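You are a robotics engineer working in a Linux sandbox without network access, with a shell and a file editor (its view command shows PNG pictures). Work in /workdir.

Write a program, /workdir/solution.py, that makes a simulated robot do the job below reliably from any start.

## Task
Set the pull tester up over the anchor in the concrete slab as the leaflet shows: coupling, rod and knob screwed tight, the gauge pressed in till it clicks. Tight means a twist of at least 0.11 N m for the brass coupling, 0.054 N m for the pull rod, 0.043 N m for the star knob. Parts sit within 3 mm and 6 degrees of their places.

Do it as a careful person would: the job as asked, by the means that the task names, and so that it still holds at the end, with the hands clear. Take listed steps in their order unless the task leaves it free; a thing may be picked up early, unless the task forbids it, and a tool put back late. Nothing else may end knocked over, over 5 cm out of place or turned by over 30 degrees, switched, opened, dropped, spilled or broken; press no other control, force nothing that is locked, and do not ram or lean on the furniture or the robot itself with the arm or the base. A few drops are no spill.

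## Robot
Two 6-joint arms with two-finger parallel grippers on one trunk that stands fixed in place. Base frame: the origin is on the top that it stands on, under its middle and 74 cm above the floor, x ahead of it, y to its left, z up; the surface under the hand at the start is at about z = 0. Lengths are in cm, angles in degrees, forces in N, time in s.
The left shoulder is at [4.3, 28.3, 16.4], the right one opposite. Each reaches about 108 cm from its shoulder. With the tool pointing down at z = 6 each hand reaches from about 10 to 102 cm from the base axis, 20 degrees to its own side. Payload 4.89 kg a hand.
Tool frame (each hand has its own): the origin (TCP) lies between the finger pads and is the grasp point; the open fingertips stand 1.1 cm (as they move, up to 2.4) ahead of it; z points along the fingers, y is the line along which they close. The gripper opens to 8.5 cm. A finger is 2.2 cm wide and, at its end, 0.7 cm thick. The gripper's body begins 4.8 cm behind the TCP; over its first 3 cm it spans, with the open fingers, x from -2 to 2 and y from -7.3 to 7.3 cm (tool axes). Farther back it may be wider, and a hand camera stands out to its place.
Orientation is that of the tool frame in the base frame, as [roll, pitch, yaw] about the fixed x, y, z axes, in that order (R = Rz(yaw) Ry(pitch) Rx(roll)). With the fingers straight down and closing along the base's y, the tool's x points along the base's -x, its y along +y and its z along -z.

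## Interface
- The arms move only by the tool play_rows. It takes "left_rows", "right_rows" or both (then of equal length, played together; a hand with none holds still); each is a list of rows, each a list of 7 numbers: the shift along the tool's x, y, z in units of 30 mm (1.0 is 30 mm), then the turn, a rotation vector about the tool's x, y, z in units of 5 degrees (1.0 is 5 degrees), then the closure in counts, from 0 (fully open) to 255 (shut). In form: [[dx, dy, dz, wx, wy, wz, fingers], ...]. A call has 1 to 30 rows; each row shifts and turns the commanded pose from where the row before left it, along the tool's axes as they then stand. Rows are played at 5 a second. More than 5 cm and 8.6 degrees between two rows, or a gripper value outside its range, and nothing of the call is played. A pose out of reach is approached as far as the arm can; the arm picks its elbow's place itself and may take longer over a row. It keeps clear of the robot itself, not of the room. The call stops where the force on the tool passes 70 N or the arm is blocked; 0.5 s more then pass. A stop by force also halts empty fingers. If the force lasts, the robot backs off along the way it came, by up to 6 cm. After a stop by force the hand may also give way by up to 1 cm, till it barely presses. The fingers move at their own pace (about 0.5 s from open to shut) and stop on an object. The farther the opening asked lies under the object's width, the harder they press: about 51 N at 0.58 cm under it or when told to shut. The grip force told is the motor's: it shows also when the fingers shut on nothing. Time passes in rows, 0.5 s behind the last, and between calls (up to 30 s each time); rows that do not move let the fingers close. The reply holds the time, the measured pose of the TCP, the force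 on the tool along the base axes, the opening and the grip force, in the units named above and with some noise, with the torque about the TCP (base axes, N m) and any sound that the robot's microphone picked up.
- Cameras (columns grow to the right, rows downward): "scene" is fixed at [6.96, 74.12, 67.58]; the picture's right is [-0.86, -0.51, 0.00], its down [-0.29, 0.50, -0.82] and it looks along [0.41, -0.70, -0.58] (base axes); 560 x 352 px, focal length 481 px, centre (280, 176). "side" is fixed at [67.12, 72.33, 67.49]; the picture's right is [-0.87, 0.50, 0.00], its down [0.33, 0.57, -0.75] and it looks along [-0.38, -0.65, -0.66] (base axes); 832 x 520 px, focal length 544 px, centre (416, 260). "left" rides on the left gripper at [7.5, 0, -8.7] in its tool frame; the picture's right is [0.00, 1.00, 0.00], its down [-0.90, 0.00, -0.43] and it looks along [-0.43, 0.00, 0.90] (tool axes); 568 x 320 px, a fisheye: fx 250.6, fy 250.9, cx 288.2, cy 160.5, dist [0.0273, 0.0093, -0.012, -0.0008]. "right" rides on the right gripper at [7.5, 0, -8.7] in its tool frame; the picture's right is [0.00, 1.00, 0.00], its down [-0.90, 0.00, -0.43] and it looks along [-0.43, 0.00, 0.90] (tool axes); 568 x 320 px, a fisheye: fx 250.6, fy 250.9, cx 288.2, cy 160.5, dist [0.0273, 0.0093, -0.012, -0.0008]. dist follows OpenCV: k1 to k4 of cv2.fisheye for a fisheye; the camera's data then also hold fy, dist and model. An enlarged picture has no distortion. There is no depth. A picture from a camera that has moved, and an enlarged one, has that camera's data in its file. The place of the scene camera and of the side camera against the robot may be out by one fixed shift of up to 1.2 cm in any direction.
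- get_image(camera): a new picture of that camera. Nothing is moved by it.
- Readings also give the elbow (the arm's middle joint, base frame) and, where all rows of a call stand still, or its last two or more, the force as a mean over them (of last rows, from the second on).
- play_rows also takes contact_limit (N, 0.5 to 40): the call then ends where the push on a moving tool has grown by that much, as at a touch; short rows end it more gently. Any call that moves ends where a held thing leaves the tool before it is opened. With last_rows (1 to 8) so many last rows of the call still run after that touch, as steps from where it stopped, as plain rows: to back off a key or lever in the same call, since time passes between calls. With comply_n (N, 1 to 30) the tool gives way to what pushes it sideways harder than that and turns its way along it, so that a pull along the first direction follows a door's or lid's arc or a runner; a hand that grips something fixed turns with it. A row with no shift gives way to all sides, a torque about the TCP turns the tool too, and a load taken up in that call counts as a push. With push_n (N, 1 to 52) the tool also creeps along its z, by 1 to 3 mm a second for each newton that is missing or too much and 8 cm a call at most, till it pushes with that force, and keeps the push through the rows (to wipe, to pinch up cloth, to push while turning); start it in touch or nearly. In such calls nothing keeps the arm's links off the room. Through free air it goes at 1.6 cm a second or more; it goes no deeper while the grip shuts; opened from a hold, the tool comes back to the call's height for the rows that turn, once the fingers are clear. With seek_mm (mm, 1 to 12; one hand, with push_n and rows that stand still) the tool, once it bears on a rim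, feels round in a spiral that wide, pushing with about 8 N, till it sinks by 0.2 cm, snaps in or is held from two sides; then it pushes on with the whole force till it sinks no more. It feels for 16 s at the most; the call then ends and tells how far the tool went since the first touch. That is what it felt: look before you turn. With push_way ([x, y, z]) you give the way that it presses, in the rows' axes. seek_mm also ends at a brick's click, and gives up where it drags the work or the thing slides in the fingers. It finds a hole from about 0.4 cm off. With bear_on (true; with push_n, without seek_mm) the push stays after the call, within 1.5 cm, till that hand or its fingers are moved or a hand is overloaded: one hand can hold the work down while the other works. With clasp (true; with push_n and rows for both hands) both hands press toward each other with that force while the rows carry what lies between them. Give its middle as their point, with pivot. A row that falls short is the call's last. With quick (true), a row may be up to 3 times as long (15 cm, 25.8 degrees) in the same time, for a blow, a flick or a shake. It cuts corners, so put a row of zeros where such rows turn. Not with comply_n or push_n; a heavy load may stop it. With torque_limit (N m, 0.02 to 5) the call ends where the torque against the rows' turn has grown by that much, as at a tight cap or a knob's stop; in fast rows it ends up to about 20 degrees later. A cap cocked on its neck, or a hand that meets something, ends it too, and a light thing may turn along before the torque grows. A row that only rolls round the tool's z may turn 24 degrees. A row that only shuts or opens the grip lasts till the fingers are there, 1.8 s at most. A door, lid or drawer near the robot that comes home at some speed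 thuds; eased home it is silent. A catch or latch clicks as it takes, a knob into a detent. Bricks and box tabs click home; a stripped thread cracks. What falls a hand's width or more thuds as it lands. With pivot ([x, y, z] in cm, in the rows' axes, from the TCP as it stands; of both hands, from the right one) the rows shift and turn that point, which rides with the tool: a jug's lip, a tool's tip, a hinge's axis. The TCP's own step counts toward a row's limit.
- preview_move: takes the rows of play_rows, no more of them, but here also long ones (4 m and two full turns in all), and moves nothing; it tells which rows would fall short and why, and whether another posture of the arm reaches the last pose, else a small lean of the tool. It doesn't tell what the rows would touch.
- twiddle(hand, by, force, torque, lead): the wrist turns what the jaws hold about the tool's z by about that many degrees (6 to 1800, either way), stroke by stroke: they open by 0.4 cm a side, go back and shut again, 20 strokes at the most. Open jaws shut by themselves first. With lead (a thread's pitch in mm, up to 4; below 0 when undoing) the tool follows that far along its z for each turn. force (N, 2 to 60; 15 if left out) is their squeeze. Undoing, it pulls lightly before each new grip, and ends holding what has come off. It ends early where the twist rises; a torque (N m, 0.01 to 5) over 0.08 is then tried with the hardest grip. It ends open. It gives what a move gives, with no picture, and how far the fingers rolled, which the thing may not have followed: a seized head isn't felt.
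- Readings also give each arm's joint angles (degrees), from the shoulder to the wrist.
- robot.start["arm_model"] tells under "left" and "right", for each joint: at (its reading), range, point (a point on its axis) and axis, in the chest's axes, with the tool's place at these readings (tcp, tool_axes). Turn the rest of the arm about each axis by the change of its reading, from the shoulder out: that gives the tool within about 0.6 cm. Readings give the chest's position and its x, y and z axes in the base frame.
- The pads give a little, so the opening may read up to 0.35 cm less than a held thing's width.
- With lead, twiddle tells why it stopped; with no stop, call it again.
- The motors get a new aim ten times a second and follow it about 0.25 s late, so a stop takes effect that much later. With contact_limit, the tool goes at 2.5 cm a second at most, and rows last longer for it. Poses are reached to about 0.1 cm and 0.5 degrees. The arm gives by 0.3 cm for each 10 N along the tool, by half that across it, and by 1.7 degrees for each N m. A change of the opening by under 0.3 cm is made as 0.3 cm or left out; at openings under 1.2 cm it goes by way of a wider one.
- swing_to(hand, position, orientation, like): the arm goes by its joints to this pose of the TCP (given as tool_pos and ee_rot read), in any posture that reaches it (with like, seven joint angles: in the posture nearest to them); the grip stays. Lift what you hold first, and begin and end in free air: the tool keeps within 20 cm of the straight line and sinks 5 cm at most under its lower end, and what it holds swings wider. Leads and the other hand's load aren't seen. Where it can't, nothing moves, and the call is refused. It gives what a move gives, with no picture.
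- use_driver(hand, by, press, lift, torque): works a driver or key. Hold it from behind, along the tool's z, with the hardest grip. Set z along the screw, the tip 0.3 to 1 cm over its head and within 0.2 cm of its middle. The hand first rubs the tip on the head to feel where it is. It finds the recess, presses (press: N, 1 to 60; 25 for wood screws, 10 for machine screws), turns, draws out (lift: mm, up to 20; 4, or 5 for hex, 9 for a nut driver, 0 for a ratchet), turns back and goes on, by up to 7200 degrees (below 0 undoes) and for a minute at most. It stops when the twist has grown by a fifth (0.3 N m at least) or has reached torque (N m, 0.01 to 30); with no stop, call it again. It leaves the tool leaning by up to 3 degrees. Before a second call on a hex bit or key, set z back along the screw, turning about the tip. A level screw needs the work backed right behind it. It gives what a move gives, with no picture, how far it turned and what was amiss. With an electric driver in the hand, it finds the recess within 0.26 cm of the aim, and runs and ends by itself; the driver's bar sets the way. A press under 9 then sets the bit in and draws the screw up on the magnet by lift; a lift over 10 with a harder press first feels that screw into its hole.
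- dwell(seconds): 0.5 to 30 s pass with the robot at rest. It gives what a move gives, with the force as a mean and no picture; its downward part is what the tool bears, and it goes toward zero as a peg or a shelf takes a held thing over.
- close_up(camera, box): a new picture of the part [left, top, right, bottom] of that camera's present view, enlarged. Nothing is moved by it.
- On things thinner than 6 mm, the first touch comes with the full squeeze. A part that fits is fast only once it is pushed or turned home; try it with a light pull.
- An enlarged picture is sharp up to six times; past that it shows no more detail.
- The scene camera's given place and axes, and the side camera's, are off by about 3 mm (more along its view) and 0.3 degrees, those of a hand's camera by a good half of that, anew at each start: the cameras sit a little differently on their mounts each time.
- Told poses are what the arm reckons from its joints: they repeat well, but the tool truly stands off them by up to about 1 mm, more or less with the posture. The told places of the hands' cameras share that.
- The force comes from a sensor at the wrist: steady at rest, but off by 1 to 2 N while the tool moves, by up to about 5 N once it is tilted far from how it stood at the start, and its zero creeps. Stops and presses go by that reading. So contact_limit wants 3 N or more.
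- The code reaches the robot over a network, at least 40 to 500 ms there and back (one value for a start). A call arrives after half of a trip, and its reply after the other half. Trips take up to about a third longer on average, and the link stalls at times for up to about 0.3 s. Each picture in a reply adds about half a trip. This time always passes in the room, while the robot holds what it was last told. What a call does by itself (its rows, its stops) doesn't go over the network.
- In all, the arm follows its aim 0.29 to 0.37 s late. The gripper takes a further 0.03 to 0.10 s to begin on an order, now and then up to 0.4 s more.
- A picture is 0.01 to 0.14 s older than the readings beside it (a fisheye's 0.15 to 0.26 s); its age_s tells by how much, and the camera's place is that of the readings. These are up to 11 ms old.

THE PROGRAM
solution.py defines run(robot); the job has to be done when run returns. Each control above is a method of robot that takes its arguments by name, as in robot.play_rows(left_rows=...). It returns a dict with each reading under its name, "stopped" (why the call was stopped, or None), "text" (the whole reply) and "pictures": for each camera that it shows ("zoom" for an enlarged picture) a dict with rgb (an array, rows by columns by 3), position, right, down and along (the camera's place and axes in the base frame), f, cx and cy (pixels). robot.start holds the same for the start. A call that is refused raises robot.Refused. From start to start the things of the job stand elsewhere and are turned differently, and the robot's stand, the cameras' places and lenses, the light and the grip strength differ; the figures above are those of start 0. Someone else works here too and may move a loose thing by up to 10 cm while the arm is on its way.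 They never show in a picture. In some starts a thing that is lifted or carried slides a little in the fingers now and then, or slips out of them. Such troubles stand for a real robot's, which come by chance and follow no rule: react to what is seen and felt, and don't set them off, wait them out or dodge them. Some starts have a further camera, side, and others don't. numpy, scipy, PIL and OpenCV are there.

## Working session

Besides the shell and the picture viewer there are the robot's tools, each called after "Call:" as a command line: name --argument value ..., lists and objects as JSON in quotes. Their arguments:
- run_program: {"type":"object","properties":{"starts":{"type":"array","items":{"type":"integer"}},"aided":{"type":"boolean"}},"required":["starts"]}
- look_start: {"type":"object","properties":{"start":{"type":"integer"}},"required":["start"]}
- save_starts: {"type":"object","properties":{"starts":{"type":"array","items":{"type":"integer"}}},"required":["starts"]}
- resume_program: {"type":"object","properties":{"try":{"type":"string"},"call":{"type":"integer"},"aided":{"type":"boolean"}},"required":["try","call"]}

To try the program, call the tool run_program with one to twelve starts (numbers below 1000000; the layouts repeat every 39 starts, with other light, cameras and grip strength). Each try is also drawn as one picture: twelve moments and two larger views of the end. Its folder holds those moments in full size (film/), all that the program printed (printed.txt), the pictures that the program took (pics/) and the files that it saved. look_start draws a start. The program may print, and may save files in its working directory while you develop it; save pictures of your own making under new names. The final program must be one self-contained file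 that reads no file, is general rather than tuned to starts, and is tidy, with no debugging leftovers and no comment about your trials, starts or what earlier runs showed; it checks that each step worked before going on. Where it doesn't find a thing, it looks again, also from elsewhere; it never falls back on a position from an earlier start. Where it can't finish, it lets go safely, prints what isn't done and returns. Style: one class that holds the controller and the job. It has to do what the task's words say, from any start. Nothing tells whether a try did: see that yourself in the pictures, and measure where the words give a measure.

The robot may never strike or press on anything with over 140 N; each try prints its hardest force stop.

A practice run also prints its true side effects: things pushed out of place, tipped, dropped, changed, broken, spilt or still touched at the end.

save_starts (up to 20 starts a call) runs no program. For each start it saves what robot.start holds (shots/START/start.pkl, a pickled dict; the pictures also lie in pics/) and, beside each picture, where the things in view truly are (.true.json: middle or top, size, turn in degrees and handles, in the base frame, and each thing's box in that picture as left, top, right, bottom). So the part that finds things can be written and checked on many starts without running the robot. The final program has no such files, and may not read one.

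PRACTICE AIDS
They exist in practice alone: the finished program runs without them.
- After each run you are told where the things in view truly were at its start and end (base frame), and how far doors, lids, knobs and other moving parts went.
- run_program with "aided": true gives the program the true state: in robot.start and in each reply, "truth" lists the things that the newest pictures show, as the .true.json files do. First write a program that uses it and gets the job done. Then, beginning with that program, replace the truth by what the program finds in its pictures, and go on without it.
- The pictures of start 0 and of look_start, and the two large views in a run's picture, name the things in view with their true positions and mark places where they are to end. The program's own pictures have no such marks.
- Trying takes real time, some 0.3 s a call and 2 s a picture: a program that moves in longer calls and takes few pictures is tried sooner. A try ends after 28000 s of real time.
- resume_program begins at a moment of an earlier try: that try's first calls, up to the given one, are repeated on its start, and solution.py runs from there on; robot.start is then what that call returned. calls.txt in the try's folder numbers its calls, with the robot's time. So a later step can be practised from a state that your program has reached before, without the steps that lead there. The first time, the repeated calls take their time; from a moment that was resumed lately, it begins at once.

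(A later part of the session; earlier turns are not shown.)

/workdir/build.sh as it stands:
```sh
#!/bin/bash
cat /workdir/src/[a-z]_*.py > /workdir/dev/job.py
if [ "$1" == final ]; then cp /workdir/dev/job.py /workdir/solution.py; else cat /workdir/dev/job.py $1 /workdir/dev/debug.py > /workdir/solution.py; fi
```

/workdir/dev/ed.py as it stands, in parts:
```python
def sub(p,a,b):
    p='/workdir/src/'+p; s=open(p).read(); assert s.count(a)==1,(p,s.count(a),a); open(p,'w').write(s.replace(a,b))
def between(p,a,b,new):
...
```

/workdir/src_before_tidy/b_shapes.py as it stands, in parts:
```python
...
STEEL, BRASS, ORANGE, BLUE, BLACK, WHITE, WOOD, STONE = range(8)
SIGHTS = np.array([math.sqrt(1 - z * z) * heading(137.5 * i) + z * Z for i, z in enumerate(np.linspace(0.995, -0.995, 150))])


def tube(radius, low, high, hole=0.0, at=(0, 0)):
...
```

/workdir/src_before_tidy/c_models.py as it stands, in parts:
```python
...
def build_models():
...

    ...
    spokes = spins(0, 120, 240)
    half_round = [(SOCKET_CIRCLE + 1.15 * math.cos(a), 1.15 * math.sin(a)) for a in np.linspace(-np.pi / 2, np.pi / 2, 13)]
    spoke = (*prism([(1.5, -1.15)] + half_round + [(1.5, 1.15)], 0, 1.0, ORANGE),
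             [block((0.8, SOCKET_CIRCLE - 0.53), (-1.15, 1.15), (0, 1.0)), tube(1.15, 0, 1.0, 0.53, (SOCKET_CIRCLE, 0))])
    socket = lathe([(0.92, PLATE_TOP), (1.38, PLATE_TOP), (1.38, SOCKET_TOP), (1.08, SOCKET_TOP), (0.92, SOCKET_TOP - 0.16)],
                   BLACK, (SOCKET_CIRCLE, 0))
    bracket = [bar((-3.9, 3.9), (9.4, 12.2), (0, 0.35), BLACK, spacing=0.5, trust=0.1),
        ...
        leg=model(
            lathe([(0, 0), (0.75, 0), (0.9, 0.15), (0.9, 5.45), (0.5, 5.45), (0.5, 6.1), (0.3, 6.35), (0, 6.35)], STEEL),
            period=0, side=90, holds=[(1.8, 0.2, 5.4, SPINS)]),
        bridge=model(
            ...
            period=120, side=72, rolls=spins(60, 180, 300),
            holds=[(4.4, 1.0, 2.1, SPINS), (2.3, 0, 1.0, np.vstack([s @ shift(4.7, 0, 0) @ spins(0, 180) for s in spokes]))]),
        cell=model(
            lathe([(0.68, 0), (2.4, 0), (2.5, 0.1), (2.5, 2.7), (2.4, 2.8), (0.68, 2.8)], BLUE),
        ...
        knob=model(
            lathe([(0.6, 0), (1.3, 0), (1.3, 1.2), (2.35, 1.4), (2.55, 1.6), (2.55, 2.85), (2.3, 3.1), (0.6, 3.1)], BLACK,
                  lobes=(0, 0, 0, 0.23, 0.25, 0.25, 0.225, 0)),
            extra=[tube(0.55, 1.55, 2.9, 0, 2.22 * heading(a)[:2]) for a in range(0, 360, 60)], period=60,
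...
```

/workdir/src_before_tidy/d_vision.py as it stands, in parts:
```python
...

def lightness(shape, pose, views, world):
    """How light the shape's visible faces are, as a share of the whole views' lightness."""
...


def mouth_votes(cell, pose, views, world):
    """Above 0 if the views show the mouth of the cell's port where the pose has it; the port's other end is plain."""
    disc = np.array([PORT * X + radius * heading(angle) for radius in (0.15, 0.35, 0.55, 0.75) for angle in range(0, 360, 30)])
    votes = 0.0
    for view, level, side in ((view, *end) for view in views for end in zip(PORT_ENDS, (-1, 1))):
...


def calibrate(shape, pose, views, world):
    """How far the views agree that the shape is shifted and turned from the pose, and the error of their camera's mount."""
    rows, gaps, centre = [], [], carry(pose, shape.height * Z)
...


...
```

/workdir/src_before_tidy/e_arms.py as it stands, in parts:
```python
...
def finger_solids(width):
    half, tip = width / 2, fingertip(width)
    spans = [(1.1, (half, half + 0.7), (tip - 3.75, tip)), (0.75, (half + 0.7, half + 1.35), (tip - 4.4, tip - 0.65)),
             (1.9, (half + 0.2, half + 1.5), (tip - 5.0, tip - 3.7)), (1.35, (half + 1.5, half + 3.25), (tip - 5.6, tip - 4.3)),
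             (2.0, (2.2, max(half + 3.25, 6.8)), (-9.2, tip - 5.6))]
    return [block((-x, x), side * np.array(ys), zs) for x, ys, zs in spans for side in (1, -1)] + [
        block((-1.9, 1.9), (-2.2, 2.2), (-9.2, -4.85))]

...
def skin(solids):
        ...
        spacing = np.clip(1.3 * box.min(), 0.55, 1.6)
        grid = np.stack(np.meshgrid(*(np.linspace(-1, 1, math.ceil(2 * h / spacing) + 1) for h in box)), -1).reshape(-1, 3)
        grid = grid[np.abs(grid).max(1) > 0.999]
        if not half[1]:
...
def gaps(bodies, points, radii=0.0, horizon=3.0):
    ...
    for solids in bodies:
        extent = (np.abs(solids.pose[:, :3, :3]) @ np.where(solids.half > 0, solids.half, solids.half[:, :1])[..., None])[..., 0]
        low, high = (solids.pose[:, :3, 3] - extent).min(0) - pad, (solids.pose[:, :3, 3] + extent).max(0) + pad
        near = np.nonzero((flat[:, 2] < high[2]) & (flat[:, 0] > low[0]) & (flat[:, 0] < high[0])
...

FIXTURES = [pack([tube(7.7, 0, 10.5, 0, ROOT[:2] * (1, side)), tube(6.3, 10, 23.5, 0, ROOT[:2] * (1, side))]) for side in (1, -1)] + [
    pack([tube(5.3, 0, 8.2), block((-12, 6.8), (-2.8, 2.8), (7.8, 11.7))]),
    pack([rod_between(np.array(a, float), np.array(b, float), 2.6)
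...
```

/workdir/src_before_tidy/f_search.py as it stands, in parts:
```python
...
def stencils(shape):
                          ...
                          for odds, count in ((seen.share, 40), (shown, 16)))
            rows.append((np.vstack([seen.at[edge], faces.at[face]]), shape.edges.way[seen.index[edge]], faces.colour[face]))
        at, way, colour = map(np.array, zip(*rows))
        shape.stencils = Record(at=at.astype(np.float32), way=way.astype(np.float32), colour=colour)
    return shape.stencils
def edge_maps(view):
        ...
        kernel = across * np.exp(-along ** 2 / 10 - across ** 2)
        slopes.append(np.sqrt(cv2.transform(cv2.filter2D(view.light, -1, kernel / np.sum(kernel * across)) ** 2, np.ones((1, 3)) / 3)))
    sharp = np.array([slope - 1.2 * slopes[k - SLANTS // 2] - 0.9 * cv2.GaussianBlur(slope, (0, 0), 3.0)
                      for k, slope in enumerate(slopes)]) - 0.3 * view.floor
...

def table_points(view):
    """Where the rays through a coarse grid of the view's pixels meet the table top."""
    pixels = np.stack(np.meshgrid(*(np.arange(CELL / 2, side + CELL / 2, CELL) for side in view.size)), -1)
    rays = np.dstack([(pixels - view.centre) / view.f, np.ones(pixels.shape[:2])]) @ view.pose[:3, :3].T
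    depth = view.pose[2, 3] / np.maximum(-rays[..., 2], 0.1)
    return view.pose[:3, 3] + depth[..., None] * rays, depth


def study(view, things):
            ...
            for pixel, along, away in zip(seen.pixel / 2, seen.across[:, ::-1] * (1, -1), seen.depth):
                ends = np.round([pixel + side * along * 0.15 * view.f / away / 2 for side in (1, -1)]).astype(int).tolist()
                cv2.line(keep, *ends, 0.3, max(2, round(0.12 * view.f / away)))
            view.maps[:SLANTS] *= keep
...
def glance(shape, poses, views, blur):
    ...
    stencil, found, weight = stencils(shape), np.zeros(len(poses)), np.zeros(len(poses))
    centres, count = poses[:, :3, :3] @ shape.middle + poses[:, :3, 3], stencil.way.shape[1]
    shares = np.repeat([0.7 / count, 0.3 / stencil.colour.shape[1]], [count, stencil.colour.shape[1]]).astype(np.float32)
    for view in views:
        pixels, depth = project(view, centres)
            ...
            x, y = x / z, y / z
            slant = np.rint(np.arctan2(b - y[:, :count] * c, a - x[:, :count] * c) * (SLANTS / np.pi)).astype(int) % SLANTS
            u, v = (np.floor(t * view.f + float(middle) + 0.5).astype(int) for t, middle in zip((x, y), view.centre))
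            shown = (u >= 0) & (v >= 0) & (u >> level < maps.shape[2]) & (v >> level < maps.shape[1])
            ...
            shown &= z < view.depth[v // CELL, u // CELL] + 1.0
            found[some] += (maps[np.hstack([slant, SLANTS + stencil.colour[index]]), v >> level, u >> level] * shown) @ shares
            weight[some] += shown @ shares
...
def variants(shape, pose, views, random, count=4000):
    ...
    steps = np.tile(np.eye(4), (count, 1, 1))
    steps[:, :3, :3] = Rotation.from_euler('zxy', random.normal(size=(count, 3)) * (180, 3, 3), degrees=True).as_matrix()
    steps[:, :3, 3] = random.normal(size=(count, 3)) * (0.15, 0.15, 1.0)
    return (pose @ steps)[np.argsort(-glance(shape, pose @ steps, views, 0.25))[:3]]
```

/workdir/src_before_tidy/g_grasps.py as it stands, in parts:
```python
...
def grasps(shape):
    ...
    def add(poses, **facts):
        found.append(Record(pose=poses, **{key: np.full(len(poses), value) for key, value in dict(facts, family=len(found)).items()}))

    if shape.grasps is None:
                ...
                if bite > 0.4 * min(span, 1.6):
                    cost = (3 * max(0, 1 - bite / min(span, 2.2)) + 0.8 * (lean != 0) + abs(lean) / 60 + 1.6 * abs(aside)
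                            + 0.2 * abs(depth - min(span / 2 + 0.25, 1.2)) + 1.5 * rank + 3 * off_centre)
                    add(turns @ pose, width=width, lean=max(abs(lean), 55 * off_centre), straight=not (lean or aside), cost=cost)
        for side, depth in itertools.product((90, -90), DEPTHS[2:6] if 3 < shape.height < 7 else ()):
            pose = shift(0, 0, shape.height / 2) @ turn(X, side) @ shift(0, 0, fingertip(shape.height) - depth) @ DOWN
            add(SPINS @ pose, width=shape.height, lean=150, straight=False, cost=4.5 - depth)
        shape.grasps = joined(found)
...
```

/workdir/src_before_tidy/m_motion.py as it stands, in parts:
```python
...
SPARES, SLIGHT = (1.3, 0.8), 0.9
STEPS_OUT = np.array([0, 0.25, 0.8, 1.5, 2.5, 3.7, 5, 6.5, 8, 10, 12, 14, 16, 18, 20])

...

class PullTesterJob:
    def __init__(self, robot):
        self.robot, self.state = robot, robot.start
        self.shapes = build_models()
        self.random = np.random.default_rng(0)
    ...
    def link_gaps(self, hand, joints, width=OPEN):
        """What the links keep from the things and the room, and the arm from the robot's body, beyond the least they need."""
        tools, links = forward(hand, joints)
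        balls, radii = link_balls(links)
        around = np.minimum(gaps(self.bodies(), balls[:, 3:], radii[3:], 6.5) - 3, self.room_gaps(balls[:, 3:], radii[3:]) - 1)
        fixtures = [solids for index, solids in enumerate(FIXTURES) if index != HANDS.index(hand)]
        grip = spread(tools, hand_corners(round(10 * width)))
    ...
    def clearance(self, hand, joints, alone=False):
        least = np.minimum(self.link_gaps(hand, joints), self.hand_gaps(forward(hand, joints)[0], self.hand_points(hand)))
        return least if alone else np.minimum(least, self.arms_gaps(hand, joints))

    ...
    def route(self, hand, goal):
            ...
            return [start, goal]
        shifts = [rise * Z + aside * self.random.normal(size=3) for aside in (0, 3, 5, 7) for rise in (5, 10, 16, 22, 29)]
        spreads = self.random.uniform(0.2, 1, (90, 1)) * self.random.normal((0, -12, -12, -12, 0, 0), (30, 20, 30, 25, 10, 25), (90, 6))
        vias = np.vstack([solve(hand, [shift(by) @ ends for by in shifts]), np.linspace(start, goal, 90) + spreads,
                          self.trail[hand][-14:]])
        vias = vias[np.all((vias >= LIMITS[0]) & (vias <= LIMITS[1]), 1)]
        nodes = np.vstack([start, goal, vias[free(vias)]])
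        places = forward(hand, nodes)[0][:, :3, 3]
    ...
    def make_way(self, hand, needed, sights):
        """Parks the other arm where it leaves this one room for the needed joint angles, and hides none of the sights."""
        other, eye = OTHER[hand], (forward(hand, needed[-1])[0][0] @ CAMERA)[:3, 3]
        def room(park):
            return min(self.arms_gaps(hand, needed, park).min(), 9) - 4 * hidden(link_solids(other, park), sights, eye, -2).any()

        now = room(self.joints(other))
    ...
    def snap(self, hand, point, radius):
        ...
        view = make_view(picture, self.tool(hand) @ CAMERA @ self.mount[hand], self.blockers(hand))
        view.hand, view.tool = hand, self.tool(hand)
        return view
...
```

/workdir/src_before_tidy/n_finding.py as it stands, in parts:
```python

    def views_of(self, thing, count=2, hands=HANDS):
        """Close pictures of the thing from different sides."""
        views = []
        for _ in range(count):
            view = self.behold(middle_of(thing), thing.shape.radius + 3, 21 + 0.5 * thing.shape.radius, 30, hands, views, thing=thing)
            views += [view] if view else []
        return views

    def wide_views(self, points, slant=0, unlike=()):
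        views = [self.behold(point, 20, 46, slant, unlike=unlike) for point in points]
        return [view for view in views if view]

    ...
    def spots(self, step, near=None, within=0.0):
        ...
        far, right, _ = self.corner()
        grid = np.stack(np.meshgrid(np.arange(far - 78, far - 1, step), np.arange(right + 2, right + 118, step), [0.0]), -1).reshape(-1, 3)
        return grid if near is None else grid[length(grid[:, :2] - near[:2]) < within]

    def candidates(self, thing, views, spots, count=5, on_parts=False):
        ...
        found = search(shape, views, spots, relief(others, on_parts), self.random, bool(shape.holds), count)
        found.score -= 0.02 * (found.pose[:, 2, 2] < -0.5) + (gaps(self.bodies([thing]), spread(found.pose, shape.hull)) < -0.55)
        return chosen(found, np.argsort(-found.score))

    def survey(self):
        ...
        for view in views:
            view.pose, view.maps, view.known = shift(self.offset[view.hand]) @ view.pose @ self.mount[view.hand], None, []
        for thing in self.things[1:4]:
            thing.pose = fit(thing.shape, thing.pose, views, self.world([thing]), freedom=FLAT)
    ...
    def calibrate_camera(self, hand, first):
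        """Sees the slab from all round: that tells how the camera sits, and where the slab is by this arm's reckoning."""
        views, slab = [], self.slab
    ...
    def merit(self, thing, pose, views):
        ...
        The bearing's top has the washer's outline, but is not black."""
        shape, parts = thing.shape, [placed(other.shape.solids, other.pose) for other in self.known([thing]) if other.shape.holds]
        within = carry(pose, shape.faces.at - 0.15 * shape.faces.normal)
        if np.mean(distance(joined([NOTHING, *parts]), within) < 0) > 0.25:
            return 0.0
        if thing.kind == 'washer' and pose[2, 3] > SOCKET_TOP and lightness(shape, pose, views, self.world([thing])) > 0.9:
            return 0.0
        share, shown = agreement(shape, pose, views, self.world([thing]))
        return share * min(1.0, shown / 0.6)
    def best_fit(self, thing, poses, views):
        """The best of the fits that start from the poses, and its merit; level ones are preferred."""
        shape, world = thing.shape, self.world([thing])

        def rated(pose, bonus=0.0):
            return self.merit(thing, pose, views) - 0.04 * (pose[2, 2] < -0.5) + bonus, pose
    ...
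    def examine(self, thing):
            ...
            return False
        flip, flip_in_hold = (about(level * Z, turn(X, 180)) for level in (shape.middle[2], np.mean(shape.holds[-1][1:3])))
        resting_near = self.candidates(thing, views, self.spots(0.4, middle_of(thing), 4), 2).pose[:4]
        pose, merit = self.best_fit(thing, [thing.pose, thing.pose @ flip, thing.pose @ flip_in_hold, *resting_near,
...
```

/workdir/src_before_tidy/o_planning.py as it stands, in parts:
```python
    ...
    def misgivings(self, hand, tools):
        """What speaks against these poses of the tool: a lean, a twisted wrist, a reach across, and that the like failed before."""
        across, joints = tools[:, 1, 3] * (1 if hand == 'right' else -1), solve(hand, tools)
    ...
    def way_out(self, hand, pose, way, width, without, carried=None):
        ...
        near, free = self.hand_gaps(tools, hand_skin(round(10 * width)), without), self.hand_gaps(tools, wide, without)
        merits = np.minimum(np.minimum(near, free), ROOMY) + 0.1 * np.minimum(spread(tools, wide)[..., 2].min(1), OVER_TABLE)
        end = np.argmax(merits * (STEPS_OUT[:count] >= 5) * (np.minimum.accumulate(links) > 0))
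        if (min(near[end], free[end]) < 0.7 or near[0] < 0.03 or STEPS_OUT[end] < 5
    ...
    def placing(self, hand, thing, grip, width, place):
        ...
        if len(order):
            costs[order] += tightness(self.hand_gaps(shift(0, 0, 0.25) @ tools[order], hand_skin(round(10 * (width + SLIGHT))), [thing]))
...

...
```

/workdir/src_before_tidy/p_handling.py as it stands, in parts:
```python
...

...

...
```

```bash
cd /workdir && cat > dev/tidy1.py <<'EOF'
import sys; sys.path.insert(0,'/workdir/dev')
from ed import sub
B,C,D,E,F,G,M,N,O,P='b_shapes.py c_models.py d_vision.py e_arms.py f_search.py g_grasps.py m_motion.py n_finding.py o_planning.py p_handling.py'.split()
sub(B,"""SIGHTS = np.array([math.sqrt(1 - z * z) * heading(137.5 * i) + z * Z for i, z in enumerate(np.linspace(0.995, -0.995, 150))])
""","""SIGHTS = np.array([math.sqrt(1 - z * z) * heading(137.5 * i) + z * Z
                   for i, z in enumerate(np.linspace(0.995, -0.995, 150))])
""")
s=open('/workdir/src/'+B).read().rstrip('\n')+'\n'; open('/workdir/src/'+B,'w').write(s)
s=open('/workdir/src/'+C).read().lstrip('\n'); open('/workdir/src/'+C,'w').write('\n\n# '+'-'*90+' models\n\n'+s)
sub(C,"""    half_round = [(SOCKET_CIRCLE + 1.15 * math.cos(a), 1.15 * math.sin(a)) for a in np.linspace(-np.pi / 2, np.pi / 2, 13)]
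""","""    half_round = [(SOCKET_CIRCLE + 1.15 * math.cos(a), 1.15 * math.sin(a))
                  for a in np.linspace(-np.pi / 2, np.pi / 2, 13)]
""")
sub(C,"""(0, 1.0)), tube(1.15, 0, 1.0, 0.53, (SOCKET_CIRCLE, 0))])""","""(0, 1.0)),
              tube(1.15, 0, 1.0, 0.53, (SOCKET_CIRCLE, 0))])""")
sub(C,"""(1.08, SOCKET_TOP), (0.92, SOCKET_TOP - 0.16)],
                   BLACK,""","""(1.08, SOCKET_TOP),
                    (0.92, SOCKET_TOP - 0.16)], BLACK,""")
sub(C,"""(0.3, 6.35), (0, 6.35)], STEEL),
            period=0""","""(0.3, 6.35), (0, 6.35)],
                  STEEL), period=0""")
sub(C,"""SPINS), (2.3, 0, 1.0, np.vstack""","""SPINS),
                   (2.3, 0, 1.0, np.vstack""")
sub(C,"""(0.6, 3.1)], BLACK,
                  lobes""","""(0.6, 3.1)],
                  BLACK, lobes""")
sub(D,"""for radius in (0.15, 0.35, 0.55, 0.75) for angle""","""for radius in (0.15, 0.35, 0.55, 0.75)
                     for angle""")
sub(D,'''"""How far the views agree that the shape is shifted and turned from the pose, and the error of their camera's mount."""''','''"""The shift and the turn of the shape from the pose, and the error of the camera's mount, that fit all views."""''')
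sub(E,"""    spans = [(1.1, (half, half + 0.7), (tip - 3.75, tip)), (0.75, (half + 0.7, half + 1.35), (tip - 4.4, tip - 0.65)),
             (1.9, (half + 0.2, half + 1.5), (tip - 5.0, tip - 3.7)), (1.35, (half + 1.5, half + 3.25), (tip - 5.6, tip - 4.3)),
""","""    spans = [(1.1, (half, half + 0.7), (tip - 3.75, tip)),
             (0.75, (half + 0.7, half + 1.35), (tip - 4.4, tip - 0.65)),
             (1.9, (half + 0.2, half + 1.5), (tip - 5.0, tip - 3.7)),
             (1.35, (half + 1.5, half + 3.25), (tip - 5.6, tip - 4.3)),
""")
sub(E,"""        grid = np.stack(np.meshgrid(*(np.linspace(-1, 1, math.ceil(2 * h / spacing) + 1) for h in box)), -1).reshape(-1, 3)
""","""        ticks = [np.linspace(-1, 1, math.ceil(2 * h / spacing) + 1) for h in box]
        grid = np.stack(np.meshgrid(*ticks), -1).reshape(-1, 3)
""")
sub(E,"""        extent = (np.abs(solids.pose[:, :3, :3]) @ np.where(solids.half > 0, solids.half, solids.half[:, :1])[..., None])[..., 0]
""","""        boxes = np.where(solids.half > 0, solids.half, solids.half[:, :1])
        extent = (np.abs(solids.pose[:, :3, :3]) @ boxes[..., None])[..., 0]
""")
sub(E,"""FIXTURES = [pack([tube(7.7, 0, 10.5, 0, ROOT[:2] * (1, side)), tube(6.3, 10, 23.5, 0, ROOT[:2] * (1, side))]) for side in (1, -1)] + [
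""","""# The two arms' feet, the foot of the mast and the mast.
FIXTURES = [
    *(pack([tube(7.7, 0, 10.5, 0, at), tube(6.3, 10, 23.5, 0, at)]) for at in (ROOT[:2], ROOT[:2] * (1, -1))),
""")
sub(F,"""            rows.append((np.vstack([seen.at[edge], faces.at[face]]), shape.edges.way[seen.index[edge]], faces.colour[face]))
""","""            rows.append((np.vstack([seen.at[edge], faces.at[face]]), shape.edges.way[seen.index[edge]],
                         faces.colour[face]))
""")
sub(F,"""        slopes.append(np.sqrt(cv2.transform(cv2.filter2D(view.light, -1, kernel / np.sum(kernel * across)) ** 2, np.ones((1, 3)) / 3)))
""","""        channels = cv2.filter2D(view.light, -1, kernel / np.sum(kernel * across))
        slopes.append(np.sqrt(cv2.transform(channels ** 2, np.ones((1, 3)) / 3)))
""")
sub(F,"""table_points(view)

    def blot(solids):
        solids = in_the_way(solids, eye, ground[len(ground) // 2, len(ground) // 2], length(ground[0, 0] - ground[-1, -1]) / 2)
        view.depth = np.minimum(view.depth, depth * (1 - cover(solids, ground.reshape(-1, 3), eye).reshape(depth.shape)))
""","""table_points(view)
    middle, radius = ground[len(ground) // 2, len(ground) // 2], length(ground[0, 0] - ground[-1, -1]) / 2

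    def blot(solids):
        covered = cover(in_the_way(solids, eye, middle, radius), ground.reshape(-1, 3), eye)
        view.depth = np.minimum(view.depth, depth * (1 - covered.reshape(depth.shape)))
""")
sub(F,"""                ends = np.round([pixel + side * along * 0.15 * view.f / away / 2 for side in (1, -1)]).astype(int).tolist()
                cv2.line(keep, *ends, 0.3,""","""                ends = np.round([pixel + side * along * 0.15 * view.f / away / 2 for side in (1, -1)])
                cv2.line(keep, *ends.astype(int).tolist(), 0.3,""")
sub(F,"""    centres, count = poses[:, :3, :3] @ shape.middle + poses[:, :3, 3], stencil.way.shape[1]
    shares = np.repeat([0.7 / count, 0.3 / stencil.colour.shape[1]], [count, stencil.colour.shape[1]]).astype(np.float32)
""","""    centres = poses[:, :3, :3] @ shape.middle + poses[:, :3, 3]
    edges, faces = stencil.way.shape[1], stencil.colour.shape[1]
    shares = np.repeat([0.7 / edges, 0.3 / faces], [edges, faces]).astype(np.float32)
""")
sub(F,"""            slant = np.rint(np.arctan2(b - y[:, :count] * c, a - x[:, :count] * c) * (SLANTS / np.pi)).astype(int) % SLANTS
""","""            angle = np.arctan2(b - y[:, :edges] * c, a - x[:, :edges] * c)
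            layers = np.hstack([np.rint(angle * (SLANTS / np.pi)).astype(int) % SLANTS, SLANTS + stencil.colour[index]])
""")
sub(F,"""(maps[np.hstack([slant, SLANTS + stencil.colour[index]]), v >> level""","""(maps[layers, v >> level""")
sub(F,"""    steps[:, :3, :3] = Rotation.from_euler('zxy', random.normal(size=(count, 3)) * (180, 3, 3), degrees=True).as_matrix()
""","""    angles = random.normal(size=(count, 3)) * (180, 3, 3)
    steps[:, :3, :3] = Rotation.from_euler('zxy', angles, degrees=True).as_matrix()
""")
sub(G,"""        found.append(Record(pose=poses, **{key: np.full(len(poses), value) for key, value in dict(facts, family=len(found)).items()}))
""","""        facts['family'] = len(found)
        found.append(Record(pose=poses, **{key: np.full(len(poses), value) for key, value in facts.items()}))
""")
sub(G,"""                    cost = (3 * max(0, 1 - bite / min(span, 2.2)) + 0.8 * (lean != 0) + abs(lean) / 60 + 1.6 * abs(aside)
                            + 0.2 * abs(depth - min(span / 2 + 0.25, 1.2)) + 1.5 * rank + 3 * off_centre)
                    add(turns @ pose, width=width, lean=max(abs(lean), 55 * off_centre), straight=not (lean or aside), cost=cost)
""","""                    cost = (3 * max(0, 1 - bite / min(span, 2.2)) + 0.8 * (lean != 0) + abs(lean) / 60
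                            + 1.6 * abs(aside) + 0.2 * abs(depth - min(span / 2 + 0.25, 1.2))
                            + 1.5 * rank + 3 * off_centre)
                    add(turns @ pose, width=width, lean=max(abs(lean), 55 * off_centre), straight=not (lean or aside),
                        cost=cost)
""")
sub(M,'''"""What the links keep from the things and the room, and the arm from the robot's body, beyond the least they need."""''','''"""The arm's gap to the things, the room and the robot's own body, beyond the least that it needs."""''')
sub(M,"""6.5) - 3, self.room_gaps""","""6.5) - 3,
                            self.room_gaps""")
sub(M,"""        least = np.minimum(self.link_gaps(hand, joints), self.hand_gaps(forward(hand, joints)[0], self.hand_points(hand)))
""","""        tools = forward(hand, joints)[0]
        least = np.minimum(self.link_gaps(hand, joints), self.hand_gaps(tools, self.hand_points(hand)))
""")
sub(M,"""        shifts = [rise * Z + aside * self.random.normal(size=3) for aside in (0, 3, 5, 7) for rise in (5, 10, 16, 22, 29)]
        spreads = self.random.uniform(0.2, 1, (90, 1)) * self.random.normal((0, -12, -12, -12, 0, 0), (30, 20, 30, 25, 10, 25), (90, 6))
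        vias = np.vstack([solve(hand, [shift(by) @ ends for by in shifts]), np.linspace(start, goal, 90) + spreads,
""","""        shifts = [rise * Z + aside * self.random.normal(size=3)
                  for aside in (0, 3, 5, 7) for rise in (5, 10, 16, 22, 29)]
        detours = (self.random.uniform(0.2, 1, (90, 1))
                   * self.random.normal((0, -12, -12, -12, 0, 0), (30, 20, 30, 25, 10, 25), (90, 6)))
        vias = np.vstack([solve(hand, [shift(by) @ ends for by in shifts]), np.linspace(start, goal, 90) + detours,
""")
sub(M,'''"""Parks the other arm where it leaves this one room for the needed joint angles, and hides none of the sights."""''','''"""Parks the other arm where it leaves room for the needed joint angles and hides none of the sights."""''')
sub(M,"""            return min(self.arms_gaps(hand, needed, park).min(), 9) - 4 * hidden(link_solids(other, park), sights, eye, -2).any()
""","""            hiding = hidden(link_solids(other, park), sights, eye, -2).any()
            return min(self.arms_gaps(hand, needed, park).min(), 9) - 4 * hiding
""")
sub(N,"""    def views_of(self, thing, count=2, hands=HANDS):
        \"\"\"Close pictures of the thing from different sides.\"\"\"
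        views = []
        for _ in range(count):
            view = self.behold(middle_of(thing), thing.shape.radius + 3, 21 + 0.5 * thing.shape.radius, 30, hands, views, thing=thing)
""","""    def views_of(self, thing):
        \"\"\"Close pictures of the thing from two sides.\"\"\"
        views, radius = [], thing.shape.radius
        for _ in range(2):
            view = self.behold(middle_of(thing), radius + 3, 21 + 0.5 * radius, 30, unlike=views, thing=thing)
""")
sub(N,"""    def wide_views(self, points, slant=0, unlike=()):
        views = [self.behold(point, 20, 46, slant, unlike=unlike) for point in points]
""","""    def wide_views(self, points, slant=0):
        views = [self.behold(point, 20, 46, slant) for point in points]
""")
sub(N,"""        grid = np.stack(np.meshgrid(np.arange(far - 78, far - 1, step), np.arange(right + 2, right + 118, step), [0.0]), -1).reshape(-1, 3)
""","""        xs, ys = np.arange(far - 78, far - 1, step), np.arange(right + 2, right + 118, step)
        grid = np.stack(np.meshgrid(xs, ys, [0.0]), -1).reshape(-1, 3)
""")
sub(N,"""        found.score -= 0.02 * (found.pose[:, 2, 2] < -0.5) + (gaps(self.bodies([thing]), spread(found.pose, shape.hull)) < -0.55)
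""","""        overlapping = gaps(self.bodies([thing]), spread(found.pose, shape.hull)) < -0.55
        found.score -= 0.02 * (found.pose[:, 2, 2] < -0.5) + overlapping
""")
sub(N,"""            view.pose, view.maps, view.known = shift(self.offset[view.hand]) @ view.pose @ self.mount[view.hand], None, []
""","""            view.pose = shift(self.offset[view.hand]) @ view.pose @ self.mount[view.hand]
            view.maps, view.known = None, []
""")
sub(N,'''"""Sees the slab from all round: that tells how the camera sits, and where the slab is by this arm's reckoning."""''','''"""Sees the slab from all round: that tells how the camera sits, and where this arm reckons the slab is."""''')
sub(N,"""        shape, parts = thing.shape, [placed(other.shape.solids, other.pose) for other in self.known([thing]) if other.shape.holds]
""","""        shape, world = thing.shape, self.world([thing])
        parts = [placed(other.shape.solids, other.pose) for other in self.known([thing]) if other.shape.holds]
""")
sub(N,"lightness(shape, pose, views, self.world([thing]))","lightness(shape, pose, views, world)")
sub(N,"share, shown = agreement(shape, pose, views, self.world([thing]))","share, shown = agreement(shape, pose, views, world)")
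sub(N,"""        flip, flip_in_hold = (about(level * Z, turn(X, 180)) for level in (shape.middle[2], np.mean(shape.holds[-1][1:3])))
""","""        levels = shape.middle[2], np.mean(shape.holds[-1][1:3])
        flip, flip_in_hold = (about(level * Z, turn(X, 180)) for level in levels)
""")
sub(O,'''"""What speaks against these poses of the tool: a lean, a twisted wrist, a reach across, and that the like failed before."""''','''"""What speaks against these poses of the tool: a lean, a twisted wrist, a reach across, a failure there."""''')
sub(O,"""        merits = np.minimum(np.minimum(near, free), ROOMY) + 0.1 * np.minimum(spread(tools, wide)[..., 2].min(1), OVER_TABLE)
""","""        lowest = spread(tools, wide)[..., 2].min(1)
        merits = np.minimum(np.minimum(near, free), ROOMY) + 0.1 * np.minimum(lowest, OVER_TABLE)
""")
sub(O,"""            costs[order] += tightness(self.hand_gaps(shift(0, 0, 0.25) @ tools[order], hand_skin(round(10 * (width + SLIGHT))), [thing]))
""","""            opened = hand_skin(round(10 * (width + SLIGHT)))
            costs[order] += tightness(self.hand_gaps(shift(0, 0, 0.25) @ tools[order], opened, [thing]))
""")
sub(O,"""                turned = solve(hand, [about(place.poses[index, :3, 3], turn(Z, -place.twist * k / 4)) @ tool for k in range(5)])
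""","""                foot = place.poses[index, :3, 3]
                turned = solve(hand, [about(foot, turn(Z, -place.twist * k / 4)) @ tool for k in range(5)])
""")
sub(O,"back, also = self.way_out(hand, tool, -tool[:3, 2], width + SLIGHT, [thing])","_, also = self.way_out(hand, tool, -tool[:3, 2], width + SLIGHT, [thing])")
sub(O,"""                    gap = self.hand_gaps(receding(tool, -tool[:3, 2], (0, 0.25)), hand_skin(round(10 * (width + spare))))
""","""                    opened = hand_skin(round(10 * (width + spare)))
                    gap = self.hand_gaps(receding(tool, -tool[:3, 2], (0, 0.25)), opened)
""")
sub(O,"""                gap = np.minimum(self.link_gaps(hand, np.nan_to_num(solve(hand, raised))) - 1, self.hand_gaps(raised, hand_corners(60), [thing]))
                costs += 9 * (np.isnan(solve(hand, raised)[:, 0]) | (gap < 0.2))
""","""                joints = solve(hand, raised)
                gap = np.minimum(self.link_gaps(hand, np.nan_to_num(joints)) - 1,
                                 self.hand_gaps(raised, hand_corners(60), [thing]))
                costs += 9 * (np.isnan(joints[:, 0]) | (gap < 0.2))
""")
sub(O,"""        return place_of(self.rod_holder.pose @ BERTHS[thing.kind] @ SPINS, entry=1.0, above=0.35 * (thing.kind in REVERSIBLE))
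""","""        poses = self.rod_holder.pose @ BERTHS[thing.kind] @ SPINS
        return place_of(poses, entry=1.0, above=0.35 * (thing.kind in REVERSIBLE))
""")
sub(P,"""        thing.grip = shift(-centre[1] * Y) @ about(centre, aligned(axis, unit(axis * (Y if abs(axis[1]) > 0.7 else 1 - Y)))) @ grip
""","""        squared = unit(axis * (Y if abs(axis[1]) > 0.7 else 1 - Y))
        thing.grip = shift(-centre[1] * Y) @ about(centre, aligned(axis, squared)) @ grip
""")
sub(P,"""        pinch = carry(tool, (0, 0, fingertip(thing.width) - 0.8))
""","""        pinch = carry(tool, (0, 0, fingertip(thing.width) - 0.8))
        axes = [tool[:3, 1]] + [expected[:3, 2]] * bool(shape.period and abs(thing.grip[1, 2]) < 0.7)
        freedom = np.column_stack([np.eye(6, 3), *(np.hstack([0, 0, 0, axis]) for axis in axes)])
""")
sub(P,"""            spin = np.outer(np.hstack([0, 0, 0, expected[:3, 2]]), [1] * bool(shape.period and abs(thing.grip[1, 2]) < 0.7))
            freedom = np.hstack([np.eye(6, 3), np.hstack([0, 0, 0, tool[:3, 1]])[:, None], spin])
""","")
sub(P,"""        slides, swings = ((0,), (0,)) if same_width and merit > SURE else ((0, 0.5, 1.1, 1.8, 2.5, 3.2), (0, 9, -9, 20, -20, 35, -35))
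        starts = [shift(0, 0, -slide) @ about(pinch, turn(tool[:3, 1], swing)) @ expected for slide in slides for swing in swings]
        slid, better = max((settled(start, (1, 0.06, 1, 0.3, 0.3, 0.3)) for start in starts), key=lambda found: found[1])
""","""        slips = [(0, 0)] if same_width and merit > SURE else itertools.product(SLIDES, SWINGS)
        starts = [shift(0, 0, -slide) @ about(pinch, turn(tool[:3, 1], swing)) @ expected for slide, swing in slips]
        slid, better = max((settled(start, (1, 0.06, 1, 0.3, 0.3, 0.3)) for start in starts), key=lambda pair: pair[1])
""")
sub(M,"""STEPS_OUT =""","""SLIDES, SWINGS = (0, 0.5, 1.1, 1.8, 2.5, 3.2), (0, 9, -9, 20, -20, 35, -35)
STEPS_OUT =""")
sub(P,"""            points = self.hand_points(hand) if thing else np.vstack([self.hand_points(hand), hand_skin(round(10 * OPEN))])
            path = max(paths, key=lambda path: min(self.hand_gaps(path, self.hand_points(hand)).min(), 0.1))
""","""            points = self.hand_points(hand)
            path = max(paths, key=lambda path: min(self.hand_gaps(path, points).min(), 0.1))
""")
sub(P,"""                self.glide(hand, path[0], 0.5, still=0)
                self.glide(hand, path[np.argmax(self.hand_gaps(path, points, horizon=ROOMY + 1))], 1.0, contact_limit=15)
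""","""                points = points if thing else np.vstack([points, hand_skin(round(10 * OPEN))])
                end = path[np.argmax(self.hand_gaps(path, points, horizon=ROOMY + 1))]
                self.glide(hand, path[0], 0.5, still=0)
                self.glide(hand, end, 1.0, contact_limit=15)
""")
sub(P,'''"""Gives the held part its first half turn without letting go, and tries with a light pull that it has caught."""''','''"""Gives the held part its first turn without letting go, and tries with a light pull that it has caught."""''')
sub(P,"""        self.glide(hand, shift((seat.poses[0] - tool)[:2, 3], 0) @ about(tool[:3, 3], aligned(tool[:3, 2], -Z)) @ tool, 0.3)
""","""        centred = shift((seat.poses[0] - tool)[:2, 3], 0) @ about(tool[:3, 3], aligned(tool[:3, 2], -Z)) @ tool
        self.glide(hand, centred, 0.3)
""")
sub(P,'''"""Brings a hand straight down on the part, its fingers round that width and their tips at that level; returns which."""''','''"""Brings a hand straight down on the part, its fingers round that width and their tips at that level."""''')
EOF
ls src; python dev/tidy1.py && ./build.sh final && python dev/lint.py -v; grep -n "^# ---" solution.py; grep -n "view.tool\|\.tool\b" solution.py | grep -v "self.tool(" 
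```

```text
a_geometry.py
b_shapes.py
c_models.py
d_vision.py
e_arms.py
f_search.py
g_grasps.py
m_motion.py
n_finding.py
o_planning.py
p_handling.py
unused method __init__
unused def run
2052 lines; long: 0
17:# ---------------------------------------------------------------------------------------- geometry
105:# ------------------------------------------------------------------------------------------ shapes
285:# ------------------------------------------------------------------------------------------ models
375:# ------------------------------------------------------------------------------------------ vision
601:# -------------------------------------------------------------------------------------------- arms
771:# ------------------------------------------------------------------------------------------ search
992:# ------------------------------------------------------------------------------------------ grasps
1039:# --------------------------------------------------------------------------------------------- job
1830:        hand, self.aim = plan.hand, (plan.hand, plan.tool)
1831:        self.travel(hand, plan.tool @ shift(0, 0, -plan.stand), [plan.tool])
1833:        self.glide(hand, plan.tool @ shift(0, 0, 0.5), 0.3, contact_limit=4)
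```

```bash
cd /workdir && python - <<'EOF'
import sys; sys.path.insert(0,'dev')
from ed import sub
sub('m_motion.py',"view.hand, view.tool = hand, self.tool(hand)","view.hand = hand")
sub('p_handling.py',"""        except (RuntimeError, self.robot.Refused) as trouble:
            print(f'Stopped:""","""        except Exception as trouble:
            print(f'Stopped:""")
sub('m_motion.py',"""class PullTesterJob:
""",'''class PullTesterJob:
    """Moves the arms, keeps track of where the things are, and fits the parts one after the other."""

''')
EOF
./build.sh final && python dev/lint.py -v && python -c "
import ast;ast.parse(open('solution.py').read())" && grep -n "#" solution.py | grep -v -- "-----" ; grep -n "open(\|pickle\|truth\|import os" solution.py; sed -n 1,16p solution.py; sed -n 1036,1100p solution.py
```

```text
unused method __init__
unused def run
2054 lines; long: 0
761:# The two arms' feet, the foot of the mast and the mast.
767:# The window sill and what may stand on the next bench, from the table's far right corner.
776:# Each colour's warmth, greenness and lightness against the table top's, and how far they stray.
1054:# In the leaflet's order: each part's height in its seat, and how far over that it first meets it and may come to rest.
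"""Sets the pull tester up over the anchor, in the leaflet's order.

Lengths are in cm, angles in degrees, forces in N. A pose is a 4 x 4 matrix. The parts are found by
fitting models of them to the edges in the hand cameras' pictures; the same models keep the arms clear.
"""
import functools
import heapq
import itertools
import math
from types import SimpleNamespace as Record

import cv2
import numpy as np
from scipy.sparse.csgraph import dijkstra
from scipy.spatial.transform import Rotation

    return np.array([shift(way * step) @ pose for step in steps])


# --------------------------------------------------------------------------------------------- job

PARKS = np.array([(swing, lift, lift + 90 + bend, 90 + 2 * lift + bend, 90, 0) for swing in (0, 30, -25, 60, 90)
                  for lift, bend in ((-20, 0), (-5, -40))], float)
ROOMY = 2.0
PATIENCE = 12000
OVER_ALL, OVER_PARTS, OVER_TABLE = 29.0, 12.0, 8.0
SURE, SEEN = 0.62, 0.45
BERTHS = dict(rod=shift(ROD_HOLE, 1.8), washer=shift(PEG, 2.3))
REVERSIBLE = ('bearing', 'washer')
PLAIN = (*REVERSIBLE, 'coupling', 'leg')
SPARES, SLIGHT = (1.3, 0.8), 0.9
SLIDES, SWINGS = (0, 0.5, 1.1, 1.8, 2.5, 3.2), (0, 9, -9, 20, -20, 35, -35)
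STEPS_OUT = np.array([0, 0.25, 0.8, 1.5, 2.5, 3.7, 5, 6.5, 8, 10, 12, 14, 16, 18, 20])

# In the leaflet's order: each part's height in its seat, and how far over that it first meets it and may come to rest.
SEATS = dict(coupling=(6.8, 1.1, 0.95), rod=(9.2, 1.1, 1.6), leg=(7.0, 1.45, 0.4), bridge=(12.45, 7.4, 0.3),
             cell=(14.62, 5.25, 0.4), bearing=(17.42, 2.45, 0.7), washer=(18.52, 1.35, 0.7), knob=(18.85, 1.1, 1.5),
             gauge=(15.8, 1.3, 1.0))
TWISTS = dict(coupling=0.22, rod=0.12, knob=0.1)
PITCH, FIRST_TURN = 0.175, 150


def place_of(poses, costs=0.0, entry=0.0, slack=0.6, above=0.0, twist=0):
    """Where a thing may be put: it is let go at most above over one of the poses, or screwed on by the twist first."""
    return Record(poses=poses, costs=costs, entry=entry, slack=slack, above=above, twist=twist)


def closure_for(width):
    return int(np.clip(round(255 * (1 - (width - 0.05) / OPEN)), 0, 255))


def clicked(reply):
    return any(sound in line for line in reply['text'].splitlines() if 'heard' in line for sound in ('snap', 'click'))


def middle_of(thing):
    return carry(thing.pose, thing.shape.middle)


def name_of(thing):
    return thing.kind.replace('_', ' ')


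class PullTesterJob:
    """Moves the arms, keeps track of where the things are, and fits the parts one after the other."""

    def __init__(self, robot):
        self.robot, self.state = robot, robot.start
        self.shapes = build_models()
        self.random = np.random.default_rng(0)
        self.things = [Record(kind=kind, shape=self.shapes[kind], pose=None, last=None, fast=False, deliveries=0)
                       for kind in (*BASES, 'leaflet', *PARTS)]
        self.slab, self.rod_holder = self.things[:2]
        self.offset = dict.fromkeys(HANDS, np.zeros(3))
        self.closure = dict.fromkeys(HANDS, 0)
        self.load = dict.fromkeys(HANDS)
        self.mount = dict.fromkeys(HANDS, np.eye(4))
        self.trail = {hand: [self.joints(hand)] for hand in HANDS}
        far, right = table_corner([robot.start['pictures'][camera] for camera in ('scene', *HANDS)])
        self.floor = OVER_ALL
        self.active = 'right'
```

```bash
cd /workdir && python - <<'EOF'
import sys; sys.path.insert(0,'dev')
from ed import sub, between
between('m_motion.py',"PARKS = np.array","# In the leaflet's order","""# Joint angles at which an idle arm is out of the way.
PARKS = np.array([(swing, lift, lift + 90 + bend, 90 + 2 * lift + bend, 90, 0) for swing in (0, 30, -25, 60, 90)
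                  for lift, bend in ((-20, 0), (-5, -40))], float)
ROOMY = 2.0                                          # the gap that a travelling arm keeps
OVER_ALL, OVER_PARTS, OVER_TABLE = 29.0, 12.0, 8.0   # heights that clear what is not yet known
SURE, SEEN = 0.62, 0.45                              # shares of a model's edges that a picture has to show
PATIENCE = 12000                                     # the effort that a search for a grasp may take
SPARES, SLIGHT = (1.3, 0.8), 0.9                     # how much wider the fingers are to take and to let go
SLIDES, SWINGS = (0, 0.5, 1.1, 1.8, 2.5, 3.2), (0, 9, -9, 20, -20, 35, -35)
STEPS_OUT = np.array([0, 0.25, 0.8, 1.5, 2.5, 3.7, 5, 6.5, 8, 10, 12, 14, 16, 18, 20])

# Where the rod holder has places for parts; which parts fit either way up; which have few edges to know them by.
BERTHS = dict(rod=shift(ROD_HOLE, 1.8), washer=shift(PEG, 2.3))
REVERSIBLE = ('bearing', 'washer')
PLAIN = (*REVERSIBLE, 'coupling', 'leg')

""")
sub('m_motion.py',"TWISTS = dict(","# The twist (N m) that the threaded parts get, about twice the least that is asked for.\nTWISTS = dict(")
EOF
./build.sh final && python dev/lint.py -v && python -c "
import solution" && md5sum solution.py
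```

```text
unused method __init__
unused def run
2058 lines; long: 0
082eee35eb1a56543678a82f286acc31  solution.py
```

Call:
run_program --starts '[92,93]'

```text
start 92: the program ran to its end; ended at 1446 s after 461 calls; force stops 0; side effects: none; picture: runs/033_start92/film.png
truly, at the start (base frame, cm): tester leg middle [41.7, 45.4, 3.2], turned -135.0 degrees; tester leg middle [18.0, 13.6, 3.2], turned -29.0 degrees; tester leg middle [51.8, 1.7, 3.2], turned -12.0 degrees; tester bridge middle [31.1, 34.4, 2.5], turned -133.0 degrees; load cell middle [16.0, -17.4, 1.4], turned -180.0 degrees; thrust bearing middle [50.3, -34.7, 0.6], turned 19.0 degrees; hardened washer middle [33.3, -27.6, 2.5], turned -90.0 degrees; brass coupling middle [39.7, -7.5, 1.5], turned 73.0 degrees; pull rod middle [40.3, -13.4, 7.1], turned -90.0 degrees; star knob middle [47.1, -26.2, 1.6], turned 82.0 degrees; force gauge middle [46.7, -18.3, 2.0], turned 73.0 degrees; pull tester leaflet middle [59.3, 29.3, 13.3], turned -94.0 degrees; gauge holder middle [32.5, -21.0, 1.4], turned -90.0 degrees; leg and bridge holder middle [35.2, 29.9, 1.5], turned -104.0 degrees
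truly, at the end (base frame, cm): tester leg middle [29.3, 0.8, 10.2], turned 119.0 degrees; tester leg middle [37.4, 5.5, 10.2], turned -41.0 degrees; tester leg middle [29.3, 10.2, 10.2], turned 33.0 degrees; tester bridge middle [31.3, 4.4, 13.5], turned 150.0 degrees; load cell middle [32.0, 3.0, 16.0], turned -89.0 degrees; thrust bearing middle [32.0, 5.5, 18.0], turned 67.0 degrees; hardened washer middle [32.0, 5.5, 18.7], turned -53.0 degrees; brass coupling middle [32.0, 5.5, 8.5], turned 22.0 degrees; pull rod middle [32.0, 5.5, 14.5], turned 112.0 degrees; star knob middle [32.0, 5.5, 20.4], turned -90.0 degrees; force gauge middle [32.1, -1.1, 17.8], turned 172.0 degrees; gauge holder middle [32.5, -21.0, 1.4], turned -90.0 degrees; leg and bridge holder middle [35.2, 29.9, 1.5], turned -104.0 degrees; pull tester leaflet middle [59.3, 29.3, 13.3], turned -94.0 degrees
Trying again: the gauge is no longer where it was.
The pull tester is set up.

start 93: the program ran to its end; ended at 1202 s after 412 calls; force stops 0; side effects: none; picture: runs/033_start93/film.png
truly, at the start (base frame, cm): tester leg middle [45.8, 12.9, 3.2], turned -175.0 degrees; tester leg middle [41.5, 33.6, 3.2], turned -114.0 degrees; tester leg middle [48.0, 31.9, 3.2], turned 88.0 degrees; tester bridge middle [28.2, 11.0, 2.2], turned -103.0 degrees; load cell middle [15.7, -25.5, 2.0], turned 56.0 degrees; thrust bearing middle [31.6, -17.1, 0.9], turned -99.0 degrees; hardened washer middle [27.5, -38.0, 2.5], turned -93.0 degrees; brass coupling middle [33.7, -46.8, 1.7], turned 57.0 degrees; pull rod middle [35.2, -24.2, 7.1], turned -93.0 degrees; star knob middle [24.8, -30.2, 3.0], turned -64.0 degrees; force gauge middle [48.5, -36.6, 2.0],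 turned 149.0 degrees; pull tester leaflet middle [61.8, 18.9, 13.3], turned -90.0 degrees; gauge holder middle [27.0, -31.4, 1.4], turned -93.0 degrees; leg and bridge holder middle [30.3, 20.1, 1.5], turned -92.0 degrees
truly, at the end (base frame, cm): tester leg middle [37.4, -4.5, 10.2], turned 173.0 degrees; tester leg middle [29.3, -9.2, 10.2], turned 162.0 degrees; tester leg middle [29.3, 0.2, 10.2], turned 45.0 degrees; tester bridge middle [33.4, -4.4, 13.5], turned -90.0 degrees; load cell middle [32.1, -7.1, 16.0], turned -88.0 degrees; thrust bearing middle [32.0, -4.5, 18.0], turned -49.0 degrees; hardened washer middle [32.0, -4.6, 18.7], turned -22.0 degrees; brass coupling middle [32.0, -4.5, 8.5], turned -45.0 degrees; pull rod middle [32.0, -4.5, 14.5], turned 126.0 degrees; star knob middle [32.0, -4.5, 20.4], turned 121.0 degrees; force gauge middle [32.2, -11.1, 17.7], turned -147.0 degrees; gauge holder middle [27.0, -31.4, 1.4], turned -93.0 degrees; leg and bridge holder middle [30.3, 20.1, 1.5], turned -92.0 degrees; pull tester leaflet middle [61.8, 18.9, 13.3], turned -90.0 degrees
The pull tester is set up.
```

```bash
cd /workdir && for s in 92 93; do wc -l runs/031_start$s/calls.txt runs/033_start$s/calls.txt | head -2; diff <(cut -c1-80 runs/031_start$s/calls.txt) <(cut -c1-80 runs/033_start$s/calls.txt) | head -6; done; head -5 runs/033_start92/calls.txt | cut -c1-200; ls runs/033_start92; df -h /workdir | tail -1
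```

```text
  439 runs/031_start92/calls.txt
  461 runs/033_start92/calls.txt
2c2
< 2 3.0 s play_rows
---
> 2 2.9 s play_rows
4c4
< 4 5.2 s close_up
  407 runs/031_start93/calls.txt
  412 runs/033_start93/calls.txt
7,407c7,412
< 7 8.3 s play_rows
< 8 8.4 s close_up
< 9 10.4 s play_rows
< 10 10.5 s close_up
< 11 12.5 s play_rows
1 1.6 s play_rows
2 2.9 s play_rows
3 4.8 s play_rows
4 5.1 s close_up
5 7.5 s play_rows
calls.txt
film
film.png
pics
printed.txt
solution.py
/dev/vda        252G  9.6G   72G  12% /
```

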